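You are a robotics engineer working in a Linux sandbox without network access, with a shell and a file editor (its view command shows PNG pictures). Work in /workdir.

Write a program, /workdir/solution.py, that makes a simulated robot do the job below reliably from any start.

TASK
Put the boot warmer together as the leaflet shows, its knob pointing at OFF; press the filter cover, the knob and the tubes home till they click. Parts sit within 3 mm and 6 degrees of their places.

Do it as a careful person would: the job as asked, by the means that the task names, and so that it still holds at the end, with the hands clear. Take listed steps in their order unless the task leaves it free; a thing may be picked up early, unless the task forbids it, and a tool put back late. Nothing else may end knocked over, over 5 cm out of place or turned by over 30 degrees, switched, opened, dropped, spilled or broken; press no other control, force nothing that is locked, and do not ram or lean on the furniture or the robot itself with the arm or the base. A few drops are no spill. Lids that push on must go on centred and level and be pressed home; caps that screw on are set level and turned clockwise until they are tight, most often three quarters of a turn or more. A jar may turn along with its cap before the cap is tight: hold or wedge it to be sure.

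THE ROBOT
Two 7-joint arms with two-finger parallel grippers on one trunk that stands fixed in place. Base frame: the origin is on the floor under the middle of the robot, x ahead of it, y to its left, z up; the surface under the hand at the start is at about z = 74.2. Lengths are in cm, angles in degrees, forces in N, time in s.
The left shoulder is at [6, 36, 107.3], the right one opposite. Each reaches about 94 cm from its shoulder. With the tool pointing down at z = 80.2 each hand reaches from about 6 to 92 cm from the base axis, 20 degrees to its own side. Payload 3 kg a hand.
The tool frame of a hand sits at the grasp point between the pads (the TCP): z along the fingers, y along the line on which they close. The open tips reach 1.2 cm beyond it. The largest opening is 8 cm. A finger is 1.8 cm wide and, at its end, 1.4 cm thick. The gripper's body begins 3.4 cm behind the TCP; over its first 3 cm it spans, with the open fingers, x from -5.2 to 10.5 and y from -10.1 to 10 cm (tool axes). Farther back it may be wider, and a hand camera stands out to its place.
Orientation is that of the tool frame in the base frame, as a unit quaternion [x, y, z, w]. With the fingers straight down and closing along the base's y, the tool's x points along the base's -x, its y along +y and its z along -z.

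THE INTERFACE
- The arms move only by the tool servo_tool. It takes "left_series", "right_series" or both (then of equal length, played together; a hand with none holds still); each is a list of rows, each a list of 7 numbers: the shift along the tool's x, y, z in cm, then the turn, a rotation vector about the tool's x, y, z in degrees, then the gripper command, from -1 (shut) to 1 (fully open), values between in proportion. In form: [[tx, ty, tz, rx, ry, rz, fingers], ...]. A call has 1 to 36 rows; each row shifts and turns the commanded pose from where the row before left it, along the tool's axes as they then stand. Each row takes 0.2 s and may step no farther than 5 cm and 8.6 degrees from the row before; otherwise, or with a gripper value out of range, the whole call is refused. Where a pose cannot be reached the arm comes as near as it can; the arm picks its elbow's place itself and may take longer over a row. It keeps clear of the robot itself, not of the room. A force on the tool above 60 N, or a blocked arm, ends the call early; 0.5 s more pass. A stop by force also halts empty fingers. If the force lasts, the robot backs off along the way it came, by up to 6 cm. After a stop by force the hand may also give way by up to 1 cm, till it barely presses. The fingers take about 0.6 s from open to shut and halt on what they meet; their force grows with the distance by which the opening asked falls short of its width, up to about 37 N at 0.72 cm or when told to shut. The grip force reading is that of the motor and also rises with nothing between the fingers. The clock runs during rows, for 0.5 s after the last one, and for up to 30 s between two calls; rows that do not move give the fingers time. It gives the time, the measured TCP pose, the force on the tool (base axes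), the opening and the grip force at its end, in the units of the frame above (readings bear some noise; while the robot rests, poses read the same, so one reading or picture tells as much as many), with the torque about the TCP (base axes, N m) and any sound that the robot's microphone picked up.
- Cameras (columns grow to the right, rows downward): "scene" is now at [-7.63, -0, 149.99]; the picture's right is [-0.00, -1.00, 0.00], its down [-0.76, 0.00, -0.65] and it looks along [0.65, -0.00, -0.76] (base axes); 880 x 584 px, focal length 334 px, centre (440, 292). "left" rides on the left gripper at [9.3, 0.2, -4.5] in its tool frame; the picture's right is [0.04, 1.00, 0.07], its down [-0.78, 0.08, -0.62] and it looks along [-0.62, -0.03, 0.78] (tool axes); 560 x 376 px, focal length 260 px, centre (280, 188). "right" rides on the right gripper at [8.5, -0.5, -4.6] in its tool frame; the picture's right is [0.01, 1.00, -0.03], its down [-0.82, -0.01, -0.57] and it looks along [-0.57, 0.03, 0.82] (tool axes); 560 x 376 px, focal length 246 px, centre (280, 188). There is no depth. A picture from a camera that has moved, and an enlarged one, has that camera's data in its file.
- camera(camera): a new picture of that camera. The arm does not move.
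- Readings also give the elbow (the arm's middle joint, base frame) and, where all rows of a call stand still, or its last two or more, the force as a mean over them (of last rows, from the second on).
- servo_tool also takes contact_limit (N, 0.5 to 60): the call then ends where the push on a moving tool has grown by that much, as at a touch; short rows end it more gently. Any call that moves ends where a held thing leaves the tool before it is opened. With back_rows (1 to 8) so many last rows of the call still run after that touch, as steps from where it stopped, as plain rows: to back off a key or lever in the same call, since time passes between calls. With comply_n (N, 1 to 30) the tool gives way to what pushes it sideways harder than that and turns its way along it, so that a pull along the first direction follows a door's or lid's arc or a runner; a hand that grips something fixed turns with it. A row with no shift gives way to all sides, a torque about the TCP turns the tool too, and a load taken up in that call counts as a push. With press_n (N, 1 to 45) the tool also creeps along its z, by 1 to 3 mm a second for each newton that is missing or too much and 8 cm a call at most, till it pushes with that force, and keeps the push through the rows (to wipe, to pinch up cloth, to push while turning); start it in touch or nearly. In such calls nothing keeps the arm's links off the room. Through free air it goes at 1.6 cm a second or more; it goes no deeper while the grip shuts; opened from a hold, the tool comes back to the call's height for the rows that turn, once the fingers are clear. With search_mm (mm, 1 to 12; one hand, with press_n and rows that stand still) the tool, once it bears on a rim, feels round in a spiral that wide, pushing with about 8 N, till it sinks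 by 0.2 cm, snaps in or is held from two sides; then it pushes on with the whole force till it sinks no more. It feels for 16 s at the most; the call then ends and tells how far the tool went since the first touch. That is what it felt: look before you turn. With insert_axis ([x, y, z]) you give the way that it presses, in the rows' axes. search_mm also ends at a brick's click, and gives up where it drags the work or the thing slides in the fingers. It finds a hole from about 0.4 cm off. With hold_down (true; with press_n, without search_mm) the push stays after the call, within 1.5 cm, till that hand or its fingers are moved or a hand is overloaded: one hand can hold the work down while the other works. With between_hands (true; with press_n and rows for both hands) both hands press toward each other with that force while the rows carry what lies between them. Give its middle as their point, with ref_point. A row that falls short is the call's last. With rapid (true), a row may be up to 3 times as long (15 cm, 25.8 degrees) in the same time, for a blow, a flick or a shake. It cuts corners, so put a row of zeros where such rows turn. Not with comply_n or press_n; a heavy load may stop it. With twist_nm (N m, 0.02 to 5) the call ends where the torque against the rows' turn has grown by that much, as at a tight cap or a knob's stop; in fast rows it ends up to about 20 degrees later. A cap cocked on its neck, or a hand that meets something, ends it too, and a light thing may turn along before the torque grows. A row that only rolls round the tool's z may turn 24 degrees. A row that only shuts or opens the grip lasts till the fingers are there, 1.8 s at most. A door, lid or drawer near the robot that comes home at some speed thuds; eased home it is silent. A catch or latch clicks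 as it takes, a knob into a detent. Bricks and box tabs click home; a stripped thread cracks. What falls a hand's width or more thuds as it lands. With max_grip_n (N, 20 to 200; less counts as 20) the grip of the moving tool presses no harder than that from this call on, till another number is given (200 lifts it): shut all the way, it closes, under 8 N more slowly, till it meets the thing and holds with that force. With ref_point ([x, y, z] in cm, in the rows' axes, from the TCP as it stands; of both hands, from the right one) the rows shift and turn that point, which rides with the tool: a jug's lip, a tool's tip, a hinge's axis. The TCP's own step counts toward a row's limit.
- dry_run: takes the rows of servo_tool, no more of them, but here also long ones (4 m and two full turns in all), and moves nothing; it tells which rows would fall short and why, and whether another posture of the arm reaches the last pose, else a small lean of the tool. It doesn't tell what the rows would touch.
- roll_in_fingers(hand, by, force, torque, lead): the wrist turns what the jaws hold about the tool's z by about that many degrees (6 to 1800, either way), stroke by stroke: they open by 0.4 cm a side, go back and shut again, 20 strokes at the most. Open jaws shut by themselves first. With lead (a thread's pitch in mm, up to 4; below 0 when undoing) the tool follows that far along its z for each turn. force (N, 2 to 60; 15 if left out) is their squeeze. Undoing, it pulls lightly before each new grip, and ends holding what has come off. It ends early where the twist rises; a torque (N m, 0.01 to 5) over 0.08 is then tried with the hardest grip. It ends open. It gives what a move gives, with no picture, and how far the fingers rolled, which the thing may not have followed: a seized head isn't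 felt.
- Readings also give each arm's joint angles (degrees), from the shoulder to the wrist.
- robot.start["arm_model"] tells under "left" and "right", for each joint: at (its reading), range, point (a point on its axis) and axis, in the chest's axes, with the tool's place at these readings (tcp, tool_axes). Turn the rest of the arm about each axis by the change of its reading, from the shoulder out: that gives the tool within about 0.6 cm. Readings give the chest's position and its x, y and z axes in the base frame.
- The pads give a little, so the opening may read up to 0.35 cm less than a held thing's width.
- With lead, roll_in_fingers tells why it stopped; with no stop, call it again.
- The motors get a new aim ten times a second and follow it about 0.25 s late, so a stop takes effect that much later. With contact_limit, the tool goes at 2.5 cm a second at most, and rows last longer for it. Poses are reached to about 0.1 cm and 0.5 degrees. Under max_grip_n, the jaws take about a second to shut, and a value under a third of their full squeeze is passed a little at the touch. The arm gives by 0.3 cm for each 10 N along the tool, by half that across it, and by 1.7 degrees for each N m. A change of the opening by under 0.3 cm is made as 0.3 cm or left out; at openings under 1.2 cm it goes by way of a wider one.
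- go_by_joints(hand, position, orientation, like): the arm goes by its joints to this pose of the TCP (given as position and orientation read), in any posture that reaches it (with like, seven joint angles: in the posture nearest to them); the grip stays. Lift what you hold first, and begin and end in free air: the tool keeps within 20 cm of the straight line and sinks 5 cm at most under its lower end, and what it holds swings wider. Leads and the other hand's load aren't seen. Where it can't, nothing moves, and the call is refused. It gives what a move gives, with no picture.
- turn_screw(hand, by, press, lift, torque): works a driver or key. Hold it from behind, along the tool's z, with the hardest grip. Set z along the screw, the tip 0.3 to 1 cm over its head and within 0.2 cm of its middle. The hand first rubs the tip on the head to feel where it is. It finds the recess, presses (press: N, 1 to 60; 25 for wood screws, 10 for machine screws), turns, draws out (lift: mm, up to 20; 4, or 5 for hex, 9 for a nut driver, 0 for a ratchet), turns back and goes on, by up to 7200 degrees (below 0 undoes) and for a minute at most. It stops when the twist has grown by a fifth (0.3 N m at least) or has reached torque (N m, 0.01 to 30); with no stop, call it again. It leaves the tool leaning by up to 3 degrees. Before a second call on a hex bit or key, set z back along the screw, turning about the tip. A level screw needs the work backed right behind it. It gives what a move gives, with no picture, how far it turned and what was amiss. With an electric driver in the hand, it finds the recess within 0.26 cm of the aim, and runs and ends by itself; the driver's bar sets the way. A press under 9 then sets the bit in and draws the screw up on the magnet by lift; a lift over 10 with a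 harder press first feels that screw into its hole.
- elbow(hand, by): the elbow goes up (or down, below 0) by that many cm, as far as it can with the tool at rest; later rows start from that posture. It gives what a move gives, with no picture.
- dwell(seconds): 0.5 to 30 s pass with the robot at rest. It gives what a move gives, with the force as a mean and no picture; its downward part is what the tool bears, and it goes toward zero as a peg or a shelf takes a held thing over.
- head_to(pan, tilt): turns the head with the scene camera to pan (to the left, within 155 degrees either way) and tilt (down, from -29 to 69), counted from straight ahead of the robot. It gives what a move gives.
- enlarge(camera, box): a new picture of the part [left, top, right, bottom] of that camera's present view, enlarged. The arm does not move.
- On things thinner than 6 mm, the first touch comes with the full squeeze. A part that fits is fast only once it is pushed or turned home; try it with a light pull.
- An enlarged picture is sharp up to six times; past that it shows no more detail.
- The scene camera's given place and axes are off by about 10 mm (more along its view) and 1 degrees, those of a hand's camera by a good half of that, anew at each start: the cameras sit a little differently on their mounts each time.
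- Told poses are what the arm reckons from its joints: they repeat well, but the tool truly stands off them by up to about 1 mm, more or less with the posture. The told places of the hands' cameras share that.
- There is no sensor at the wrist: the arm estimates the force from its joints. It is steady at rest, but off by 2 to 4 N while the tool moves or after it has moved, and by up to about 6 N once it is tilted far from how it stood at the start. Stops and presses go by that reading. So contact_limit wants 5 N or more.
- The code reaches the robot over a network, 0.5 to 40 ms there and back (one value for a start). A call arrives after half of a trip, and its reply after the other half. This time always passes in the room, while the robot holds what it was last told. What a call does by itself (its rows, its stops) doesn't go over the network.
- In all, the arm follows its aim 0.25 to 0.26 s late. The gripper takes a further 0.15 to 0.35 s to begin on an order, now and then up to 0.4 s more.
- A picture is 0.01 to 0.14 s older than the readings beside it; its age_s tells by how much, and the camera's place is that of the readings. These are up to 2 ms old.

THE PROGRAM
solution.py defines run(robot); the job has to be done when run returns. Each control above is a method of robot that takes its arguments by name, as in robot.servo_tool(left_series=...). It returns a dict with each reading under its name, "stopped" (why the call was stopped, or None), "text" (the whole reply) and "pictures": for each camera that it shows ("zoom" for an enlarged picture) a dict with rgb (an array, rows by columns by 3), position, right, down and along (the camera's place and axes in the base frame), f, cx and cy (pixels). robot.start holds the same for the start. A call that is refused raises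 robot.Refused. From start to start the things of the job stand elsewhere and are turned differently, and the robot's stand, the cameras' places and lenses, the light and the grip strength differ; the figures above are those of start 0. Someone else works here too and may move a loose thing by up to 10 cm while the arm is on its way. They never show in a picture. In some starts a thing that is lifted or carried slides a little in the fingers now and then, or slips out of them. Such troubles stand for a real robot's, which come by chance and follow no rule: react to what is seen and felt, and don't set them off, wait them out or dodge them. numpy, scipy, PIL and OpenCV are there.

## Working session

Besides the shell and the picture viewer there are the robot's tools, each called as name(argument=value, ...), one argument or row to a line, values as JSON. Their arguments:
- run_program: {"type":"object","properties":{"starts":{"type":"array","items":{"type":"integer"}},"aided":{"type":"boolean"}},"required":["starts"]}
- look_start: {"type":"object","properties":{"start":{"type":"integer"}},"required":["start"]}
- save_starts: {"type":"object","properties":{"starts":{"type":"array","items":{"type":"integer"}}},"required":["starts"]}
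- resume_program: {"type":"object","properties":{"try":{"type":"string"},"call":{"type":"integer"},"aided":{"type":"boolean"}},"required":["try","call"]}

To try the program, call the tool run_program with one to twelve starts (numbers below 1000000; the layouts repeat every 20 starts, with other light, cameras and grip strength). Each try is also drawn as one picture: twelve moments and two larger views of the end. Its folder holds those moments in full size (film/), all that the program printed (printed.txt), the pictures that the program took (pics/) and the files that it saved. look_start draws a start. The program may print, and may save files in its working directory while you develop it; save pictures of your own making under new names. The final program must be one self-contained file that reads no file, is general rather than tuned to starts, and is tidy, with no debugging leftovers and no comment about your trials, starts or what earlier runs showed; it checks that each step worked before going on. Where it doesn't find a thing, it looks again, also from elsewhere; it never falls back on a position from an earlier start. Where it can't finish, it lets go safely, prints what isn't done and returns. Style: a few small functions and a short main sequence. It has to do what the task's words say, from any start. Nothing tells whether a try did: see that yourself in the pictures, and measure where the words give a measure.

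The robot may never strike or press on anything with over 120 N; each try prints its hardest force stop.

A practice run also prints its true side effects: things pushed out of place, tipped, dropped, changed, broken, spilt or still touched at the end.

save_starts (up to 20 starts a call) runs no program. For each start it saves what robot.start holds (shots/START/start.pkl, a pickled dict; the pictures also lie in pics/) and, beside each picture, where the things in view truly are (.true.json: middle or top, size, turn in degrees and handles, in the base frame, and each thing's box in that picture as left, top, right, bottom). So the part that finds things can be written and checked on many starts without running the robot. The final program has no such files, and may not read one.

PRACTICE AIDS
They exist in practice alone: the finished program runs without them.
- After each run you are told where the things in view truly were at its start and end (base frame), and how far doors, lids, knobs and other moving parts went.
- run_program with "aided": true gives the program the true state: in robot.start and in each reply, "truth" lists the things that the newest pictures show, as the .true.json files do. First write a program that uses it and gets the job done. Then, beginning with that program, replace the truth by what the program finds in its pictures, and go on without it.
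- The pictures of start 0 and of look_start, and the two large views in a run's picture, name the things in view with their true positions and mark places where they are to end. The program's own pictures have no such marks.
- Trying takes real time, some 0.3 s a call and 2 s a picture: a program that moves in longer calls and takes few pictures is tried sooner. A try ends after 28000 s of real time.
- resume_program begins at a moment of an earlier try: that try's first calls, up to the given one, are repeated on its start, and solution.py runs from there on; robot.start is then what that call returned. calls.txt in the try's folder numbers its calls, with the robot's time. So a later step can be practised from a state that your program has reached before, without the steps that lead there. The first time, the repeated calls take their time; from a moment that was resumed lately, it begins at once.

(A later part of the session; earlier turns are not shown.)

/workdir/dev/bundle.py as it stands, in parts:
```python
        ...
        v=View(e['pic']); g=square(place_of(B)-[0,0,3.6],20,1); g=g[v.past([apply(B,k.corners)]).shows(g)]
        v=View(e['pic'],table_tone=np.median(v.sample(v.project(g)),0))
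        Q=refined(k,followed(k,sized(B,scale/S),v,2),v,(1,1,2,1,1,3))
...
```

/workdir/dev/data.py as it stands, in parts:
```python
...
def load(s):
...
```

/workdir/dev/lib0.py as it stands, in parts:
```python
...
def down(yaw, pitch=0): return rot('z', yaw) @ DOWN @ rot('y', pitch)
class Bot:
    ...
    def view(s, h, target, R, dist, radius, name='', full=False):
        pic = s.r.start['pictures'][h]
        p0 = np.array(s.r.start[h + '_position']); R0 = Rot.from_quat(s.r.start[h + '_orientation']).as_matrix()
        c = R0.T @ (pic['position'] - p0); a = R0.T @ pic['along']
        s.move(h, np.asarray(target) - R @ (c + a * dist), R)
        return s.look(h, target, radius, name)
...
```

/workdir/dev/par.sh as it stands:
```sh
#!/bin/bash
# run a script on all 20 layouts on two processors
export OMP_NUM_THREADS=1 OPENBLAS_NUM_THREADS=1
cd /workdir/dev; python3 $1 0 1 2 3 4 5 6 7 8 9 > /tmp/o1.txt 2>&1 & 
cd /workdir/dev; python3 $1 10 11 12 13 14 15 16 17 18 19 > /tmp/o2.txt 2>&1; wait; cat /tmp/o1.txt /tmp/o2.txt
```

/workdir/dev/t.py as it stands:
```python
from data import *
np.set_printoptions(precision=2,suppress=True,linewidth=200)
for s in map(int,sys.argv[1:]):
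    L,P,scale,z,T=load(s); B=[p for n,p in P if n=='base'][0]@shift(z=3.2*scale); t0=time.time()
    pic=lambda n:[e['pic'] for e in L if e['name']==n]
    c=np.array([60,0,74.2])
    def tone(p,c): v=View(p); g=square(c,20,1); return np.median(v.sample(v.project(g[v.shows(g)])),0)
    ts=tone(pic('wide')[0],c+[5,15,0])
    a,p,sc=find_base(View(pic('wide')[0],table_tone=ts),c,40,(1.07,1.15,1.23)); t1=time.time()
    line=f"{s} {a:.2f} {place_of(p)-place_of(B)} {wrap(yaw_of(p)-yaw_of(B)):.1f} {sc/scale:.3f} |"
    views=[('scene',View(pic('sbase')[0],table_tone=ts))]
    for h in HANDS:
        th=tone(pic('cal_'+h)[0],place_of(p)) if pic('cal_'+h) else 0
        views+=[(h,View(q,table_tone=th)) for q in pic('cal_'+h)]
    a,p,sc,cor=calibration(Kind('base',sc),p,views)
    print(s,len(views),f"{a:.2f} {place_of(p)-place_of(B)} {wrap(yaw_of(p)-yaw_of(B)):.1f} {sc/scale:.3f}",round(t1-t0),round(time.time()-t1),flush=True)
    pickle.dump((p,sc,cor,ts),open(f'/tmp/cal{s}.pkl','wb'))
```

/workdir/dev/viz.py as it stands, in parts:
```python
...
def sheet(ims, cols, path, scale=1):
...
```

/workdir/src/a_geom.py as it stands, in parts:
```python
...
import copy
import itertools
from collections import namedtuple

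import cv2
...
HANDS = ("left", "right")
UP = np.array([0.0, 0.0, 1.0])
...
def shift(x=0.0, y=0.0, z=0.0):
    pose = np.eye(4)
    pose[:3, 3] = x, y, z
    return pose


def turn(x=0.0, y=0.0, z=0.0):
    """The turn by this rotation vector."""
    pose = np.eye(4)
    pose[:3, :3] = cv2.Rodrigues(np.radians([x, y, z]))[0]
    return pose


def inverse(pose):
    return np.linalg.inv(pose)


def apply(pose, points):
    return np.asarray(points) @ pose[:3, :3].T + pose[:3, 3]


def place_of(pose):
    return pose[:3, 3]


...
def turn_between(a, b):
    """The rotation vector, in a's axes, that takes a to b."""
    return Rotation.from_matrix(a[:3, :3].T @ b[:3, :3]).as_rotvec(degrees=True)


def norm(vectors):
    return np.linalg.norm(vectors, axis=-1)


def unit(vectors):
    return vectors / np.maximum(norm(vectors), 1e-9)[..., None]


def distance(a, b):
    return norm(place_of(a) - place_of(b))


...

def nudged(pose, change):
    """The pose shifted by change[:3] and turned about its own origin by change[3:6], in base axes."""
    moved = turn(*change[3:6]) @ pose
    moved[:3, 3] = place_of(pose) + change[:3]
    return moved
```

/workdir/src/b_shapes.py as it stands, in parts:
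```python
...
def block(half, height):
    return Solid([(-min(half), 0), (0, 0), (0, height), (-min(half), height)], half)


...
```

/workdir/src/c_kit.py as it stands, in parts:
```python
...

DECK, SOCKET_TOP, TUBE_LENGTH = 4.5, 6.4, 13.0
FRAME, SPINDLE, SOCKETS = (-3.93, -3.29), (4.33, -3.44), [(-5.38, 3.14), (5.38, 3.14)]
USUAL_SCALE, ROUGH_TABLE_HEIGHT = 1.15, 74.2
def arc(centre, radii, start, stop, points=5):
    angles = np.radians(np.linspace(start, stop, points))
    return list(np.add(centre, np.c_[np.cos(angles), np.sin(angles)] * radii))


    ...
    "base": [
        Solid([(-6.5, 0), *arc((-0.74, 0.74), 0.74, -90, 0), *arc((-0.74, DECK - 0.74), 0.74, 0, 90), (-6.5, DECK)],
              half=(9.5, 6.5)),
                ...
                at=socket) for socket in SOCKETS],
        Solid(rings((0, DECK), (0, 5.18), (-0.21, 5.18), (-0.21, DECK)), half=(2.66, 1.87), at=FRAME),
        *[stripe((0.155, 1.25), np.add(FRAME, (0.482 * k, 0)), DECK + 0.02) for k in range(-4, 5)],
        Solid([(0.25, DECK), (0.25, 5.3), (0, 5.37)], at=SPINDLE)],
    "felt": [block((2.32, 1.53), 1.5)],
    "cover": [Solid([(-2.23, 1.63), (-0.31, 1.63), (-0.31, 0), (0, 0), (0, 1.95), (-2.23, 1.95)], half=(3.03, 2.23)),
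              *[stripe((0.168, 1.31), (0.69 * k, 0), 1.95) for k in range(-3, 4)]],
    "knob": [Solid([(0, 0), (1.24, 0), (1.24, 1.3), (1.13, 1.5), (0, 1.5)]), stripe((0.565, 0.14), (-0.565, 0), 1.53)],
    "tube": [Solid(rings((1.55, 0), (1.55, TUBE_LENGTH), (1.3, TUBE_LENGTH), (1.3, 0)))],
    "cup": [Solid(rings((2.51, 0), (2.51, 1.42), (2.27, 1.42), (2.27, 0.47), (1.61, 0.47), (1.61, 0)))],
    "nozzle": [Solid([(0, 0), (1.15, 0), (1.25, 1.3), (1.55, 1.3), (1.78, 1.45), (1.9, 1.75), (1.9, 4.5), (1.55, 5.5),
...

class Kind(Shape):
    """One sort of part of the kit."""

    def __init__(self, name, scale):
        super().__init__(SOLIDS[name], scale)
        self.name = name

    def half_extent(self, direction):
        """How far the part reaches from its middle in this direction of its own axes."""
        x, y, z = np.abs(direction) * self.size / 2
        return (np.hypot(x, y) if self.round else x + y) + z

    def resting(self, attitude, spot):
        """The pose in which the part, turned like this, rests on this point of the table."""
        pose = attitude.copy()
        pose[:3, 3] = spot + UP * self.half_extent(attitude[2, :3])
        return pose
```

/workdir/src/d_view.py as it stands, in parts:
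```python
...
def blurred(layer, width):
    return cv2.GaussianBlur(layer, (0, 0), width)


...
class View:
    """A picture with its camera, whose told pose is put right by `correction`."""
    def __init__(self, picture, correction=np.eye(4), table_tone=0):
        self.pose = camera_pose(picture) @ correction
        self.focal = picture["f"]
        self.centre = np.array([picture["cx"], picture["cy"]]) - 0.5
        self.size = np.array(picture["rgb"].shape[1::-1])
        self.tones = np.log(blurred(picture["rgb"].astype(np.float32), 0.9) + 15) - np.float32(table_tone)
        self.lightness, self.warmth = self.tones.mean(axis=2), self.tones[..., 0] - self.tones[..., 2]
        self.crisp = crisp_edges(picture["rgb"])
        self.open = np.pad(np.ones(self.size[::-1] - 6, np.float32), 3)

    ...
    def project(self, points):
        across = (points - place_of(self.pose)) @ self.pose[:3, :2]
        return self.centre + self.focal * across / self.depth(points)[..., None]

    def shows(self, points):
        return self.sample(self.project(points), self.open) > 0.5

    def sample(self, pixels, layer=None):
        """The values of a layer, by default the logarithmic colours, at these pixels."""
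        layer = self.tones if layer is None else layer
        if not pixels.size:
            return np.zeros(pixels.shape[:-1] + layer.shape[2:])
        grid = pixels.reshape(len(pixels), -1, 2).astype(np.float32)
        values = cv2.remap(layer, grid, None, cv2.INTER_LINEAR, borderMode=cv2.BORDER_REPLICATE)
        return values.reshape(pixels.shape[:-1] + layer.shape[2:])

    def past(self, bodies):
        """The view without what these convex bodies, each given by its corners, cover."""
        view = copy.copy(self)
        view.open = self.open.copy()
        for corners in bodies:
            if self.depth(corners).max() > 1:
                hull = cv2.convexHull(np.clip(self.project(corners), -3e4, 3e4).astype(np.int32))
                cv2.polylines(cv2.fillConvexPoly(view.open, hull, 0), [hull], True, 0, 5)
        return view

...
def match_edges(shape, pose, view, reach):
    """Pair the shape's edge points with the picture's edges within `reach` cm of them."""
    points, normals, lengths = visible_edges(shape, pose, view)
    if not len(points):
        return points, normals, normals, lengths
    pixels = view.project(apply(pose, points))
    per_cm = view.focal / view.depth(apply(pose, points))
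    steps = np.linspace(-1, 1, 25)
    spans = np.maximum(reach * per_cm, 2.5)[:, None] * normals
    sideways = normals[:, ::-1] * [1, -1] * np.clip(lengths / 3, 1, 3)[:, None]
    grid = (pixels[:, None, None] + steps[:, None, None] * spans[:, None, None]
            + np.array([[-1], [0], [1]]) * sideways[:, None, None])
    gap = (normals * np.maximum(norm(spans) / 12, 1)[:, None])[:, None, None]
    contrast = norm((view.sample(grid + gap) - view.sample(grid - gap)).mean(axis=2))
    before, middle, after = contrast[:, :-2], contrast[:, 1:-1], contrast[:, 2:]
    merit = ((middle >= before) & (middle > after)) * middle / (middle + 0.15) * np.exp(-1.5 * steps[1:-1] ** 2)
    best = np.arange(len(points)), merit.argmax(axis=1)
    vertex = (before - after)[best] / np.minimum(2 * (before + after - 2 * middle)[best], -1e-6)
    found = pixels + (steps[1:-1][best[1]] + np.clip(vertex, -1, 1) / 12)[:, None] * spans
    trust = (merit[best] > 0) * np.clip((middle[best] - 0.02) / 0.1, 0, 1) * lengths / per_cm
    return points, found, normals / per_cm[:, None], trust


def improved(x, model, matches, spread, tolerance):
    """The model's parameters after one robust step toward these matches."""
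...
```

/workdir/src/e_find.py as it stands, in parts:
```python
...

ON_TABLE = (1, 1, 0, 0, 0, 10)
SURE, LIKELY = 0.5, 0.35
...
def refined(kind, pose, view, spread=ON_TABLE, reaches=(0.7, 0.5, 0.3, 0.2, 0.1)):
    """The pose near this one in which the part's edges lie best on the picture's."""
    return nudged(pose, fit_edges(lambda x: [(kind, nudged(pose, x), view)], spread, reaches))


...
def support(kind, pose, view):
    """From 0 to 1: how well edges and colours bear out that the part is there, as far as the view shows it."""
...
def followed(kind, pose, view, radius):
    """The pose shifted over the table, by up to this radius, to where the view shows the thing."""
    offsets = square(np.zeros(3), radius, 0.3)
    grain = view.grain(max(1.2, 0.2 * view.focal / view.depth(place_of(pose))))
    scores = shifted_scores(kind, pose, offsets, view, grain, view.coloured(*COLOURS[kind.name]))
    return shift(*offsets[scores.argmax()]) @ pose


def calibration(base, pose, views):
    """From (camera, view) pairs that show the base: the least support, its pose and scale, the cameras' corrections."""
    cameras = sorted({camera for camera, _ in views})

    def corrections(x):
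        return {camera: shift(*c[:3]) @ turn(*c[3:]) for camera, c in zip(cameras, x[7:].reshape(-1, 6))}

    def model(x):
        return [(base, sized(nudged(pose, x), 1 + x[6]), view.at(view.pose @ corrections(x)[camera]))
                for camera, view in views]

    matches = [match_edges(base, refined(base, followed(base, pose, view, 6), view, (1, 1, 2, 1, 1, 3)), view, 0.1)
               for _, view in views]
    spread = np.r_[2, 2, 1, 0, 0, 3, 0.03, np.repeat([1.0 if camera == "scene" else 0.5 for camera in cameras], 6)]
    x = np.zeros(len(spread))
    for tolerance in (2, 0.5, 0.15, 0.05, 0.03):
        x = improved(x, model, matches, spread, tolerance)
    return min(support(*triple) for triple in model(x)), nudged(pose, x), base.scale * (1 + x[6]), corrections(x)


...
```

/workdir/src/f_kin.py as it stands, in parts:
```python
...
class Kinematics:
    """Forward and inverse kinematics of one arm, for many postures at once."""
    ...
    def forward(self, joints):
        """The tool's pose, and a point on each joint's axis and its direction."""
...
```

```bash
cd /workdir && python3 - <<'E'
p='src/d_view.py'; s=open(p).read()
s=s.replace('''        self.tones = np.log(blurred(picture["rgb"].astype(np.float32), 0.9) + 15) - np.float32(table_tone)
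''','''        self.colours = blurred(picture["rgb"].astype(np.float32), 0.9) + 15
        self.tones = np.log(self.colours) - np.float32(table_tone)
''')
s=s.replace('''    def sample(self, pixels, layer=None):
        """The values of a layer, by default the logarithmic colours, at these pixels."""
        layer = self.tones if layer is None else layer
''','''    def sample(self, pixels, layer):
''')
s=s.replace('''    contrast = norm((view.sample(grid + gap) - view.sample(grid - gap)).mean(axis=2))
    before, middle, after = contrast[:, :-2], contrast[:, 1:-1], contrast[:, 2:]
    merit = ((middle >= before) & (middle > after)) * middle / (middle + 0.15) * np.exp(-1.5 * steps[1:-1] ** 2)
''','''    outer, inner = (view.sample(grid + way, view.colours).mean(axis=2) for way in (gap, -gap))
    rise, contrast = norm(outer - inner), norm(np.log(outer / inner))[:, 1:-1]
    before, middle, after = rise[:, :-2], rise[:, 1:-1], rise[:, 2:]
    merit = ((middle >= before) & (middle > after)) * contrast / (contrast + 0.15) * np.exp(-1.5 * steps[1:-1] ** 2)
''').replace("np.clip((middle[best] - 0.02)","np.clip((contrast[best] - 0.02)")
s=s.replace('''    def past(self''','''    def tone_at(self, points):
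        """The usual logarithmic colour at those of these points that show."""
        return np.median(self.sample(self.project(points[self.shows(points)]), np.log(self.colours)), axis=0)

    def past(self''')
open(p,'w').write(s)
p='src/c_kit.py'; s=open(p).read()
s=s.replace("block((2.32, 1.53), 1.5)","block((2.35, 1.57), 1.55)").replace("(2.51, 1.42), (2.27, 1.42)","(2.51, 1.46), (2.27, 1.46)")
s=s.replace("(-2.23, 1.63)","(-2.245, 1.63)").replace("(0, 1.95), (-2.23, 1.95)], half=(3.03, 2.23)","(0, 1.96), (-2.245, 1.96)], half=(3.03, 2.245)").replace("0), 1.95) for","0), 1.97) for")
s=s.replace("(1.24, 0), (1.24, 1.3)","(1.26, 0), (1.26, 1.3)").replace("(1.55, 0), (1.55, TUBE","(1.558, 0), (1.558, TUBE")
open(p,'w').write(s)
E
cd dev; sed -i 's/np.median(v.sample(v.project(g)),0)/v.tone_at(g)/' bundle.py; python3 bundle.py
python3 - <<'E'
s=open('t.py').read()
s=s.replace("return np.median(v.sample(v.project(g[v.shows(g)])),0)","return v.past(hide).tone_at(g)").replace("def tone(p,c)","def tone(p,c,hide=())").replace("[0],place_of(p))","[0],place_of(p)-[0,0,3.6],[apply(p,Kind('base',1.4).corners)])")
open('t.py','w').write(s)
E
./par.sh t.py
```

```text
body [-0.     0.     0.057  0.    -0.003]
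sock- [ 0.01  -0.008  0.004 -0.002 -0.001]
sock+ [-0.006 -0.009  0.002 -0.001 -0.001]
frame [ 0.022  0.003 -0.015 -0.     0.003]
grille [ 0.006  0.005  0.002 -0.     0.001]
spindle [-0.002 -0.005 -0.025 -0.047 -0.057]
161 0.02058341242412804
0 10 0.67 [ 0.   -0.06 -0.16] 0.4 0.988 8 2
1 9 0.74 [ 0.01  0.05 -0.1 ] 0.1 0.992 6 2
2 9 0.78 [-0.03  0.05 -0.07] 0.2 0.994 6 2
3 8 0.73 [-0.04  0.1  -0.02] 0.4 1.001 6 2
4 8 0.65 [-0.11 -0.03 -0.21] 0.1 0.975 6 2
5 9 0.70 [-0.07 -0.05 -0.31] 0.6 0.989 7 2
6 9 0.71 [-0.05 -0.17 -0.01] -0.5 0.980 7 2
7 10 0.76 [-0.05  0.04 -0.06] 0.4 0.994 6 2
8 9 0.75 [-0.03  0.02 -0.36] 0.3 0.986 8 2
9 9 0.78 [-0.03 -0.07 -0.23] 0.1 0.989 8 2
10 9 0.78 [-0.09  0.03 -0.34] 0.6 0.990 5 2
11 10 0.68 [ 0.02 -0.05 -0.23] -0.5 0.986 6 2
12 9 0.62 [-0.09 -0.01  0.23] -0.4 0.999 8 2
13 9 0.69 [-0.08  0.    0.19] -0.2 0.997 5 2
14 9 0.72 [-0.07  0.03 -0.17] -0.0 0.982 7 2
15 8 0.34 [-0.05  0.06 -0.41] -0.6 0.896 7 2
16 9 0.74 [ 0.03 -0.05  0.09] 0.3 0.996 6 2
17 9 0.68 [-0.07  0.03 -0.22] -0.3 0.995 7 2
18 9 0.72 [-0.08  0.06 -0.28] -0.2 0.990 6 2
19 10 0.72 [-0.06 -0.02 -0.12] -0.4 0.992 8 2
```

```bash
cd /workdir && python3 - <<'E'
p='src/a_geom.py'; s=open(p).read()
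s=s.replace("import itertools\n","import itertools\nimport re\n")
s=s.replace('''def nudged(''','''def raised(pose, height):
    return shift(z=height) @ pose


def pointing_down(yaw, pitch=0):
    """An attitude of the tool. At yaw 0 its camera is on the robot's side; a pitch above 0 lifts the camera."""
    return turn(z=yaw) @ turn(y=180 + pitch)


def nudged(''')
open(p,'w').write(s)
p='src/c_kit.py'; s=open(p).read()
s=s.replace("(-3.93, -3.29)","(-3.92, -3.29)").replace("*arc((-0.74, 0.74), 0.74, -90, 0)","*arc((-0.78, 0.8), 0.78, -90, 0)").replace("(5.38, 3.14)","(5.375, 3.135)").replace("(-5.38, 3.14)","(-5.375, 3.135)")
s=s.replace('''class Kind(Shape):''','''# The leaflet's steps. `spot` and `floor` tell where on the base the part's underside ends up,
# `rim` is the height at which it meets the seat's edge if it comes down off centre.
Seat = namedtuple("Seat", "name spot floor rim")
TUBE_TOP = DECK + TUBE_LENGTH
SEATS = [Seat("felt", FRAME, DECK, FRAME_TOP), Seat("cover", FRAME, DECK, FRAME_TOP), Seat("knob", SPINDLE, DECK, 5.36),
         *[Seat("tube", socket, DECK, SOCKET_TOP) for socket in SOCKETS],
         *[Seat("cup", socket, SOCKET_TOP, TUBE_TOP) for socket in SOCKETS],
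         *[Seat("nozzle", socket, TUBE_TOP - 1.3, TUBE_TOP) for socket in SOCKETS]]
# The parts that click home, each with the opening at which the fingertips bear on its top.
CLICKING = {"cover": 2.4, "knob": 1.3, "tube": 2.0}


class Kind(Shape):''').replace("DECK, SOCKET_TOP, TUBE_LENGTH = 4.5, 6.4, 13.0","DECK, FRAME_TOP, SOCKET_TOP, TUBE_LENGTH = 4.5, 5.17, 6.4, 13.0").replace("(0, 5.18), (-0.21, 5.18)","(0, FRAME_TOP), (-0.21, FRAME_TOP)")
s=s.rstrip()+'''

    def symmetries(self):
        """The turns after which the part fits its seat just as well."""
        step = {"felt": 180, "cover": 180, "knob": 360}.get(self.name, 15)
        flips = (0, 180) if self.name in ("felt", "tube") else (0,)
        return np.array([turn(z=yaw) @ turn(x=flip) for yaw in range(0, 360, step) for flip in flips])


'''
open(p,'w').write(s)
p='src/e_find.py'; s=open(p).read()
a=s.index("    matches = [match_edges(base, refined"); b=s.index("    return min(support(*triple)")
s=s[:a]+'''    spread = np.r_[2, 2, 1 if middle_height is None else 0, 0, 0, 3, 0.03,
                   np.repeat([1.0 if camera == "scene" else 0.5 for camera in cameras], 6)]
    x = np.zeros(len(spread))
    x[2] = 0 if middle_height is None else middle_height - pose[2, 3]
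    for radius in (6, 2, 0.5):
        matches = [match_edges(base, refined(base, followed(base, there, view, radius), view, ADRIFT), view, 0.1)
                   for _, there, view in model(x)]
        for tolerance in (1, 0.3, 0.1):
            x = improved(x, model, matches, spread, tolerance)
'''+s[b:]
s=s.replace("def calibration(base, pose, views):","def calibration(base, pose, views, middle_height=None):").replace("ON_TABLE = (1, 1, 0, 0, 0, 10)","ON_TABLE, ADRIFT = (1, 1, 0, 0, 0, 10), (1, 1, 1, 3, 3, 5)")
open(p,'w').write(s)
E
cat > src/g_robot.py <<'E'
# ---------------------------------------------------------------- the robot

class Trouble(Exception):
    """A step did not work; looking again and trying anew may help."""


class Link:
    """The connection to the robot, with its latest readings and a count of the clicks heard."""

    def __init__(self, robot):
        self.robot, self.readings, self.clicks = robot, dict(robot.start), 0

    def call(self, control, **arguments):
        try:
            reply = getattr(self.robot, control)(**arguments)
        except self.robot.Refused as why:
            raise Trouble(f"{control} was refused: {why}") from why
        self.readings.update(reply)
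        self.clicks += bool(re.search("heard:.*(snap|click)", reply["text"]))
        return reply


class Camera:
    """The scene camera, or the one that rides on an arm."""

    def __init__(self, link, name, arm=None):
        self.link, self.name, self.arm = link, name, arm
        self.whole = View(link.call("camera", camera=name)["pictures"][name])
        self.mount = inverse(self.carrier()) @ self.whole.pose
        self.correction, self.table_tone = np.eye(4), 0

    def carrier(self):
        return self.arm.pose if self.arm else np.eye(4)

    def picture(self, points):
        """A picture, enlarged as far as these points stay in it."""
        size = self.whole.size
        pixels = np.clip(self.whole.at(self.carrier() @ self.mount @ self.correction).project(points), 0, size)
        half = size * max(np.max(np.ptp(pixels, axis=0) / size), 1 / 6) / 2
        middle = np.clip((pixels.min(axis=0) + pixels.max(axis=0)) / 2, half, size - half)
        box = [int(round(value)) for value in np.r_[middle - half, middle + half]]
        return self.link.call("enlarge", camera=self.name, box=box)["pictures"]["zoom"]

    def look(self, points):
        view = View(self.picture(points), self.correction, self.table_tone)
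        return view.past(apply(self.arm.pose, hand_bodies(self.arm.width))) if self.arm else view


class Arm:
    """One arm with its gripper and camera. `load` is the part that it holds, `hold` that part's pose in the tool's frame."""

    def __init__(self, link, hand):
        self.link, self.hand = link, hand
        chest = shift(*link.readings["chest position"])
        chest[:3, :3] = np.transpose(link.readings["chest axes"])
        self.kinematics = Kinematics(link.readings["arm_model"][hand], chest)
        self.opening, self.load, self.hold = OPEN, None, None
        self.camera = Camera(link, hand, self)

    @property
    def pose(self):
        pose = shift(*self.link.readings[f"{self.hand}_position"])
        pose[:3, :3] = Rotation.from_quat(self.link.readings[f"{self.hand}_orientation"]).as_matrix()
        return pose

    @property
    def joints(self):
        return np.array(self.link.readings[f"{self.hand}_joint angles"])

    @property
    def width(self):
        return self.link.readings[f"{self.hand}_grip_width"]

    def servo(self, steps, **options):
        """Play these rows with the present opening; tell why they were stopped, if they were."""
        rows = [[*map(float, step), 2 * float(self.opening) / OPEN - 1] for step in steps]
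        for first in range(0, len(rows), 36):
            series = {f"{self.hand}_series": rows[first:first + 36]}
            stopped = self.link.call("servo_tool", **series, **options)["stopped"]
            if self.load and ("left the tool" in (stopped or "") or self.width < 1):
                name, self.load = self.load.kind.name, None
                raise Trouble(f"the {name} slipped out of the fingers")
            if stopped:
                return stopped
        return None

    def follow(self, poses, step=3.5, **options):
        steps = []
        for start, end in zip([self.pose, *poses], poses):
            twist = turn_between(start, end)
            count = int(max(distance(start, end) / step, norm(twist) / 8)) + 1
            way = (place_of(end) - place_of(start)) / count
            steps += [np.r_[way @ (start @ turn(*twist * k / count))[:3, :3], twist / count] for k in range(count)]
        return self.servo(steps, **options)

    def is_at(self, goal, within):
        return distance(self.pose, goal) < within and norm(turn_between(self.pose, goal)) < 6 * within

    def move(self, goal, within=0.15):
        """Go straight to the goal, and put right what is left of the way."""
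        for _ in range(3):
            if not self.is_at(goal, within) and self.follow([goal], step=1.5):
                break
        if not self.is_at(goal, 0.4):
            raise Trouble(f"the {self.hand} arm did not get to its goal")

    def feel(self, goal, step=0.3, force=6):
        """Go slowly toward the goal; tell whether a touch ended the move."""
        return bool(self.follow([goal], step, contact_limit=force))

    def press(self, force, **options):
        """Push straight down."""
        self.servo(np.zeros((12, 6)), press_n=force, insert_axis=(-self.pose[2, :3]).tolist(), **options)

    def grip(self, opening, **options):
        self.opening = min(opening, OPEN)
        self.servo(np.zeros((2, 6)), **options)

    def let_go(self):
        self.load = None
        self.grip(self.width + RELEASE)

    def go_by_joints(self, goal, joints):
        self.link.call("go_by_joints", hand=self.hand, position=place_of(goal).tolist(), like=joints.tolist(),
                       orientation=Rotation.from_matrix(goal[:3, :3]).as_quat().tolist())


E
cat >> src/f_kin.py <<'E'
OPEN, SLACK, RELEASE = 8.0, 1.6, 0.7


def hand_bodies(opening):
    """The corners, in the tool's frame, of the two fingers and of the palm."""
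    finger = [(x, opening / 2 + y, z) for x in (-1.05, 1.05) for y, z in ((0, 1.2), (1.5, 1.2), (0, -3.5), (3.6, -3.5))]
    return np.array([finger, np.multiply(finger, (1, -1, 1)), list(itertools.product((-5, 2), (-10, 10), (-3.3, -4)))])


def hand_spheres(opening):
    """Rows of x, y, z and radius in the tool's frame: spheres that cover the hand, with some room to spare."""
    finger = [(0.45, 0.95, 0.75, 0.45), (-0.45, 0.95, 0.75, 0.45), (0, 1.1, -0.6, 1.0), (0, 1.6, -2.2, 1.2)]
    return np.array([*[(x, side * (opening / 2 + y), z, radius) for x, y, z, radius in finger for side in (-1, 1)],
                     *itertools.product((-1.1, 1.1), np.linspace(-9.3, 9.3, 12), [-4.4], [1.3]),
                     *itertools.product([0], np.linspace(-7.7, 7.7, 7), [-7.9], [3.3]),
                     *itertools.product([-4.2], (-2, 0, 2), (-5.4, -7.3), [1.5]),
                     (9, 0, -6.2, 2.5), (6.5, 0, -7.7, 1.9), (4, 0, -9, 1.9), (0, -6.3, -13, 3.4),
                     *itertools.product([0], [0], (-12.5, -15.5, -18.5, -22), [5.1])])


def arm_spheres(kinematics, joints, on_tool):
    """The middles, for each posture, and the radii of spheres that cover the forearm and what rides on the tool."""
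    tool, points, axes = kinematics.forward(joints)
    elbow, wrist = points[:, 3], points[:, 5]
    forearm = [wrist, wrist - 8 * axes[:, 5], *[wrist + share * (elbow - wrist) for share in (0.2, 0.4, 0.6)]]
    carried = on_tool[:, :3] @ tool[:, :3, :3].transpose(0, 2, 1) + tool[:, None, :3, 3]
    return np.hstack([carried, np.stack(forearm, 1)]), np.r_[on_tool[:, 3], 6.5, 6.5, 8, 8, 8]


E
cat > dev/t2.py <<'E'
from data import *
ims=[]
for s in [0,5]:
    st=pickle.load(open(f'/workdir/shots/{s}/start.pkl','rb')); v=View(st['pictures']['scene']); im=st['pictures']['scene']['rgb'].copy()
    chest=shift(*st['chest position']); chest[:3,:3]=np.transpose(st['chest axes'])
    for h in HANDS:
        K=Kinematics(st['arm_model'][h],chest); q=np.array([st[h+'_joint angles']]); m,r=arm_spheres(K,q,hand_spheres(8))
        if s==0: print(K.forward(q)[1].round(1),K.forward(q)[2].round(2),st['arm_model'][h]['range'])
        for c,rr in zip(m[0],r):
            d=unit(c-place_of(v.pose)); a=unit(np.cross(d,UP)); b=np.cross(d,a); t=np.linspace(0,6.3,30)[:,None]
            cv2.polylines(im,[v.project(c+rr*(a*np.cos(t)+b*np.sin(t))).astype(np.int32)],True,(255,255,0),1)
    ims.append(im[:330])
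sheet(ims,1,'/tmp/a.png',1.3)
E
cd dev; python3 t2.py | tr -s ' \n' ' '; ./par.sh t.py
```

```text
[[[ 6. 36. 107.3] [ 6. 36. 107.3] [ -3.1 36.3 137.6] [ 4.8 35.5 139.9] [ 42.8 31.9 130.8] [ 42.8 31.9 130.8] [ 51.6 31.1 120.1]]] [[[ 0. 0. -1. ] [ 0.04 1. 0. ] [ 0.29 -0.01 -0.96] [ 0.1 0.99 0.02] [-0.9 0.08 0.43] [ 0.09 1. 0. ] [-0. -0. 1. ]]] [[-164.0, 164.0], [-99.0, 99.0], [-164.0, 164.0], [6.0, 174.0], [-164.0, 164.0], [-33.0, 179.0], [-209.0, 119.0]] [[[ 6. -36. 107.3] [ 6. -36. 107.3] [ 9.6 -35.2 138.7] [ 17.4 -32.8 137.7] [ 52. -21.6 122.9] [ 52. -21.6 122.9] [ 60.4 -18.9 112.2]]] [[[ 0. 0. 1. ] [-0.2 0.98 0. ] [ 0.11 0.02 0.99] [-0.3 0.95 0.01] [ 0.78 0.26 -0.56] [-0.31 0.95 0. ] [-0. -0. -1. ]]] [[-164.0, 164.0], [-99.0, 99.0], [-164.0, 164.0], [6.0, 174.0], [-164.0, 164.0], [-33.0, 179.0], [-209.0, 119.0]] 0 10 0.70 [ 0.01 -0.06 -0.14] 0.3 0.988 9 4
1 9 0.76 [ 0.01  0.04 -0.03] 0.1 0.989 6 4
2 9 0.80 [-0.02  0.06 -0.07] 0.2 0.996 6 4
3 8 0.72 [-0.04  0.09 -0.17] 0.5 0.985 6 3
4 8 0.75 [-0.03  0.    0.01] 0.1 0.987 6 3
5 9 0.70 [-0.1  -0.03 -0.1 ] 0.3 0.985 6 4
6 9 0.71 [-0.06 -0.18 -0.07] -0.7 0.989 8 4
7 10 0.77 [-0.05  0.04 -0.1 ] 0.4 0.991 6 4
8 9 0.75 [-0.01  0.02 -0.32] 0.2 0.982 9 4
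9 9 0.79 [-0.04 -0.05 -0.25] 0.1 0.989 7 4
10 9 0.79 [-0.1   0.04 -0.34] 0.4 0.990 5 4
11 10 0.68 [ 0.02 -0.03 -0.18] -0.6 0.987 6 4
12 9 0.62 [-0.08 -0.02  0.19] -0.3 0.998 8 4
13 9 0.77 [-0.05  0.04  0.07] 0.3 0.995 5 4
14 9 0.79 [-0.08  0.01 -0.29] -0.2 0.986 7 4
15 8 0.73 [-0.05 -0.01 -0.13] 0.2 0.987 7 3
16 9 0.73 [ 0.03 -0.04  0.03] 0.0 0.991 6 4
17 9 0.76 [-0.07 -0.05 -0.16] 0.6 0.989 7 4
18 9 0.75 [-0.06  0.08 -0.23] -0.3 0.993 6 4
19 10 0.73 [-0.06 -0.02 -0.15] -0.5 0.989 7 4
```

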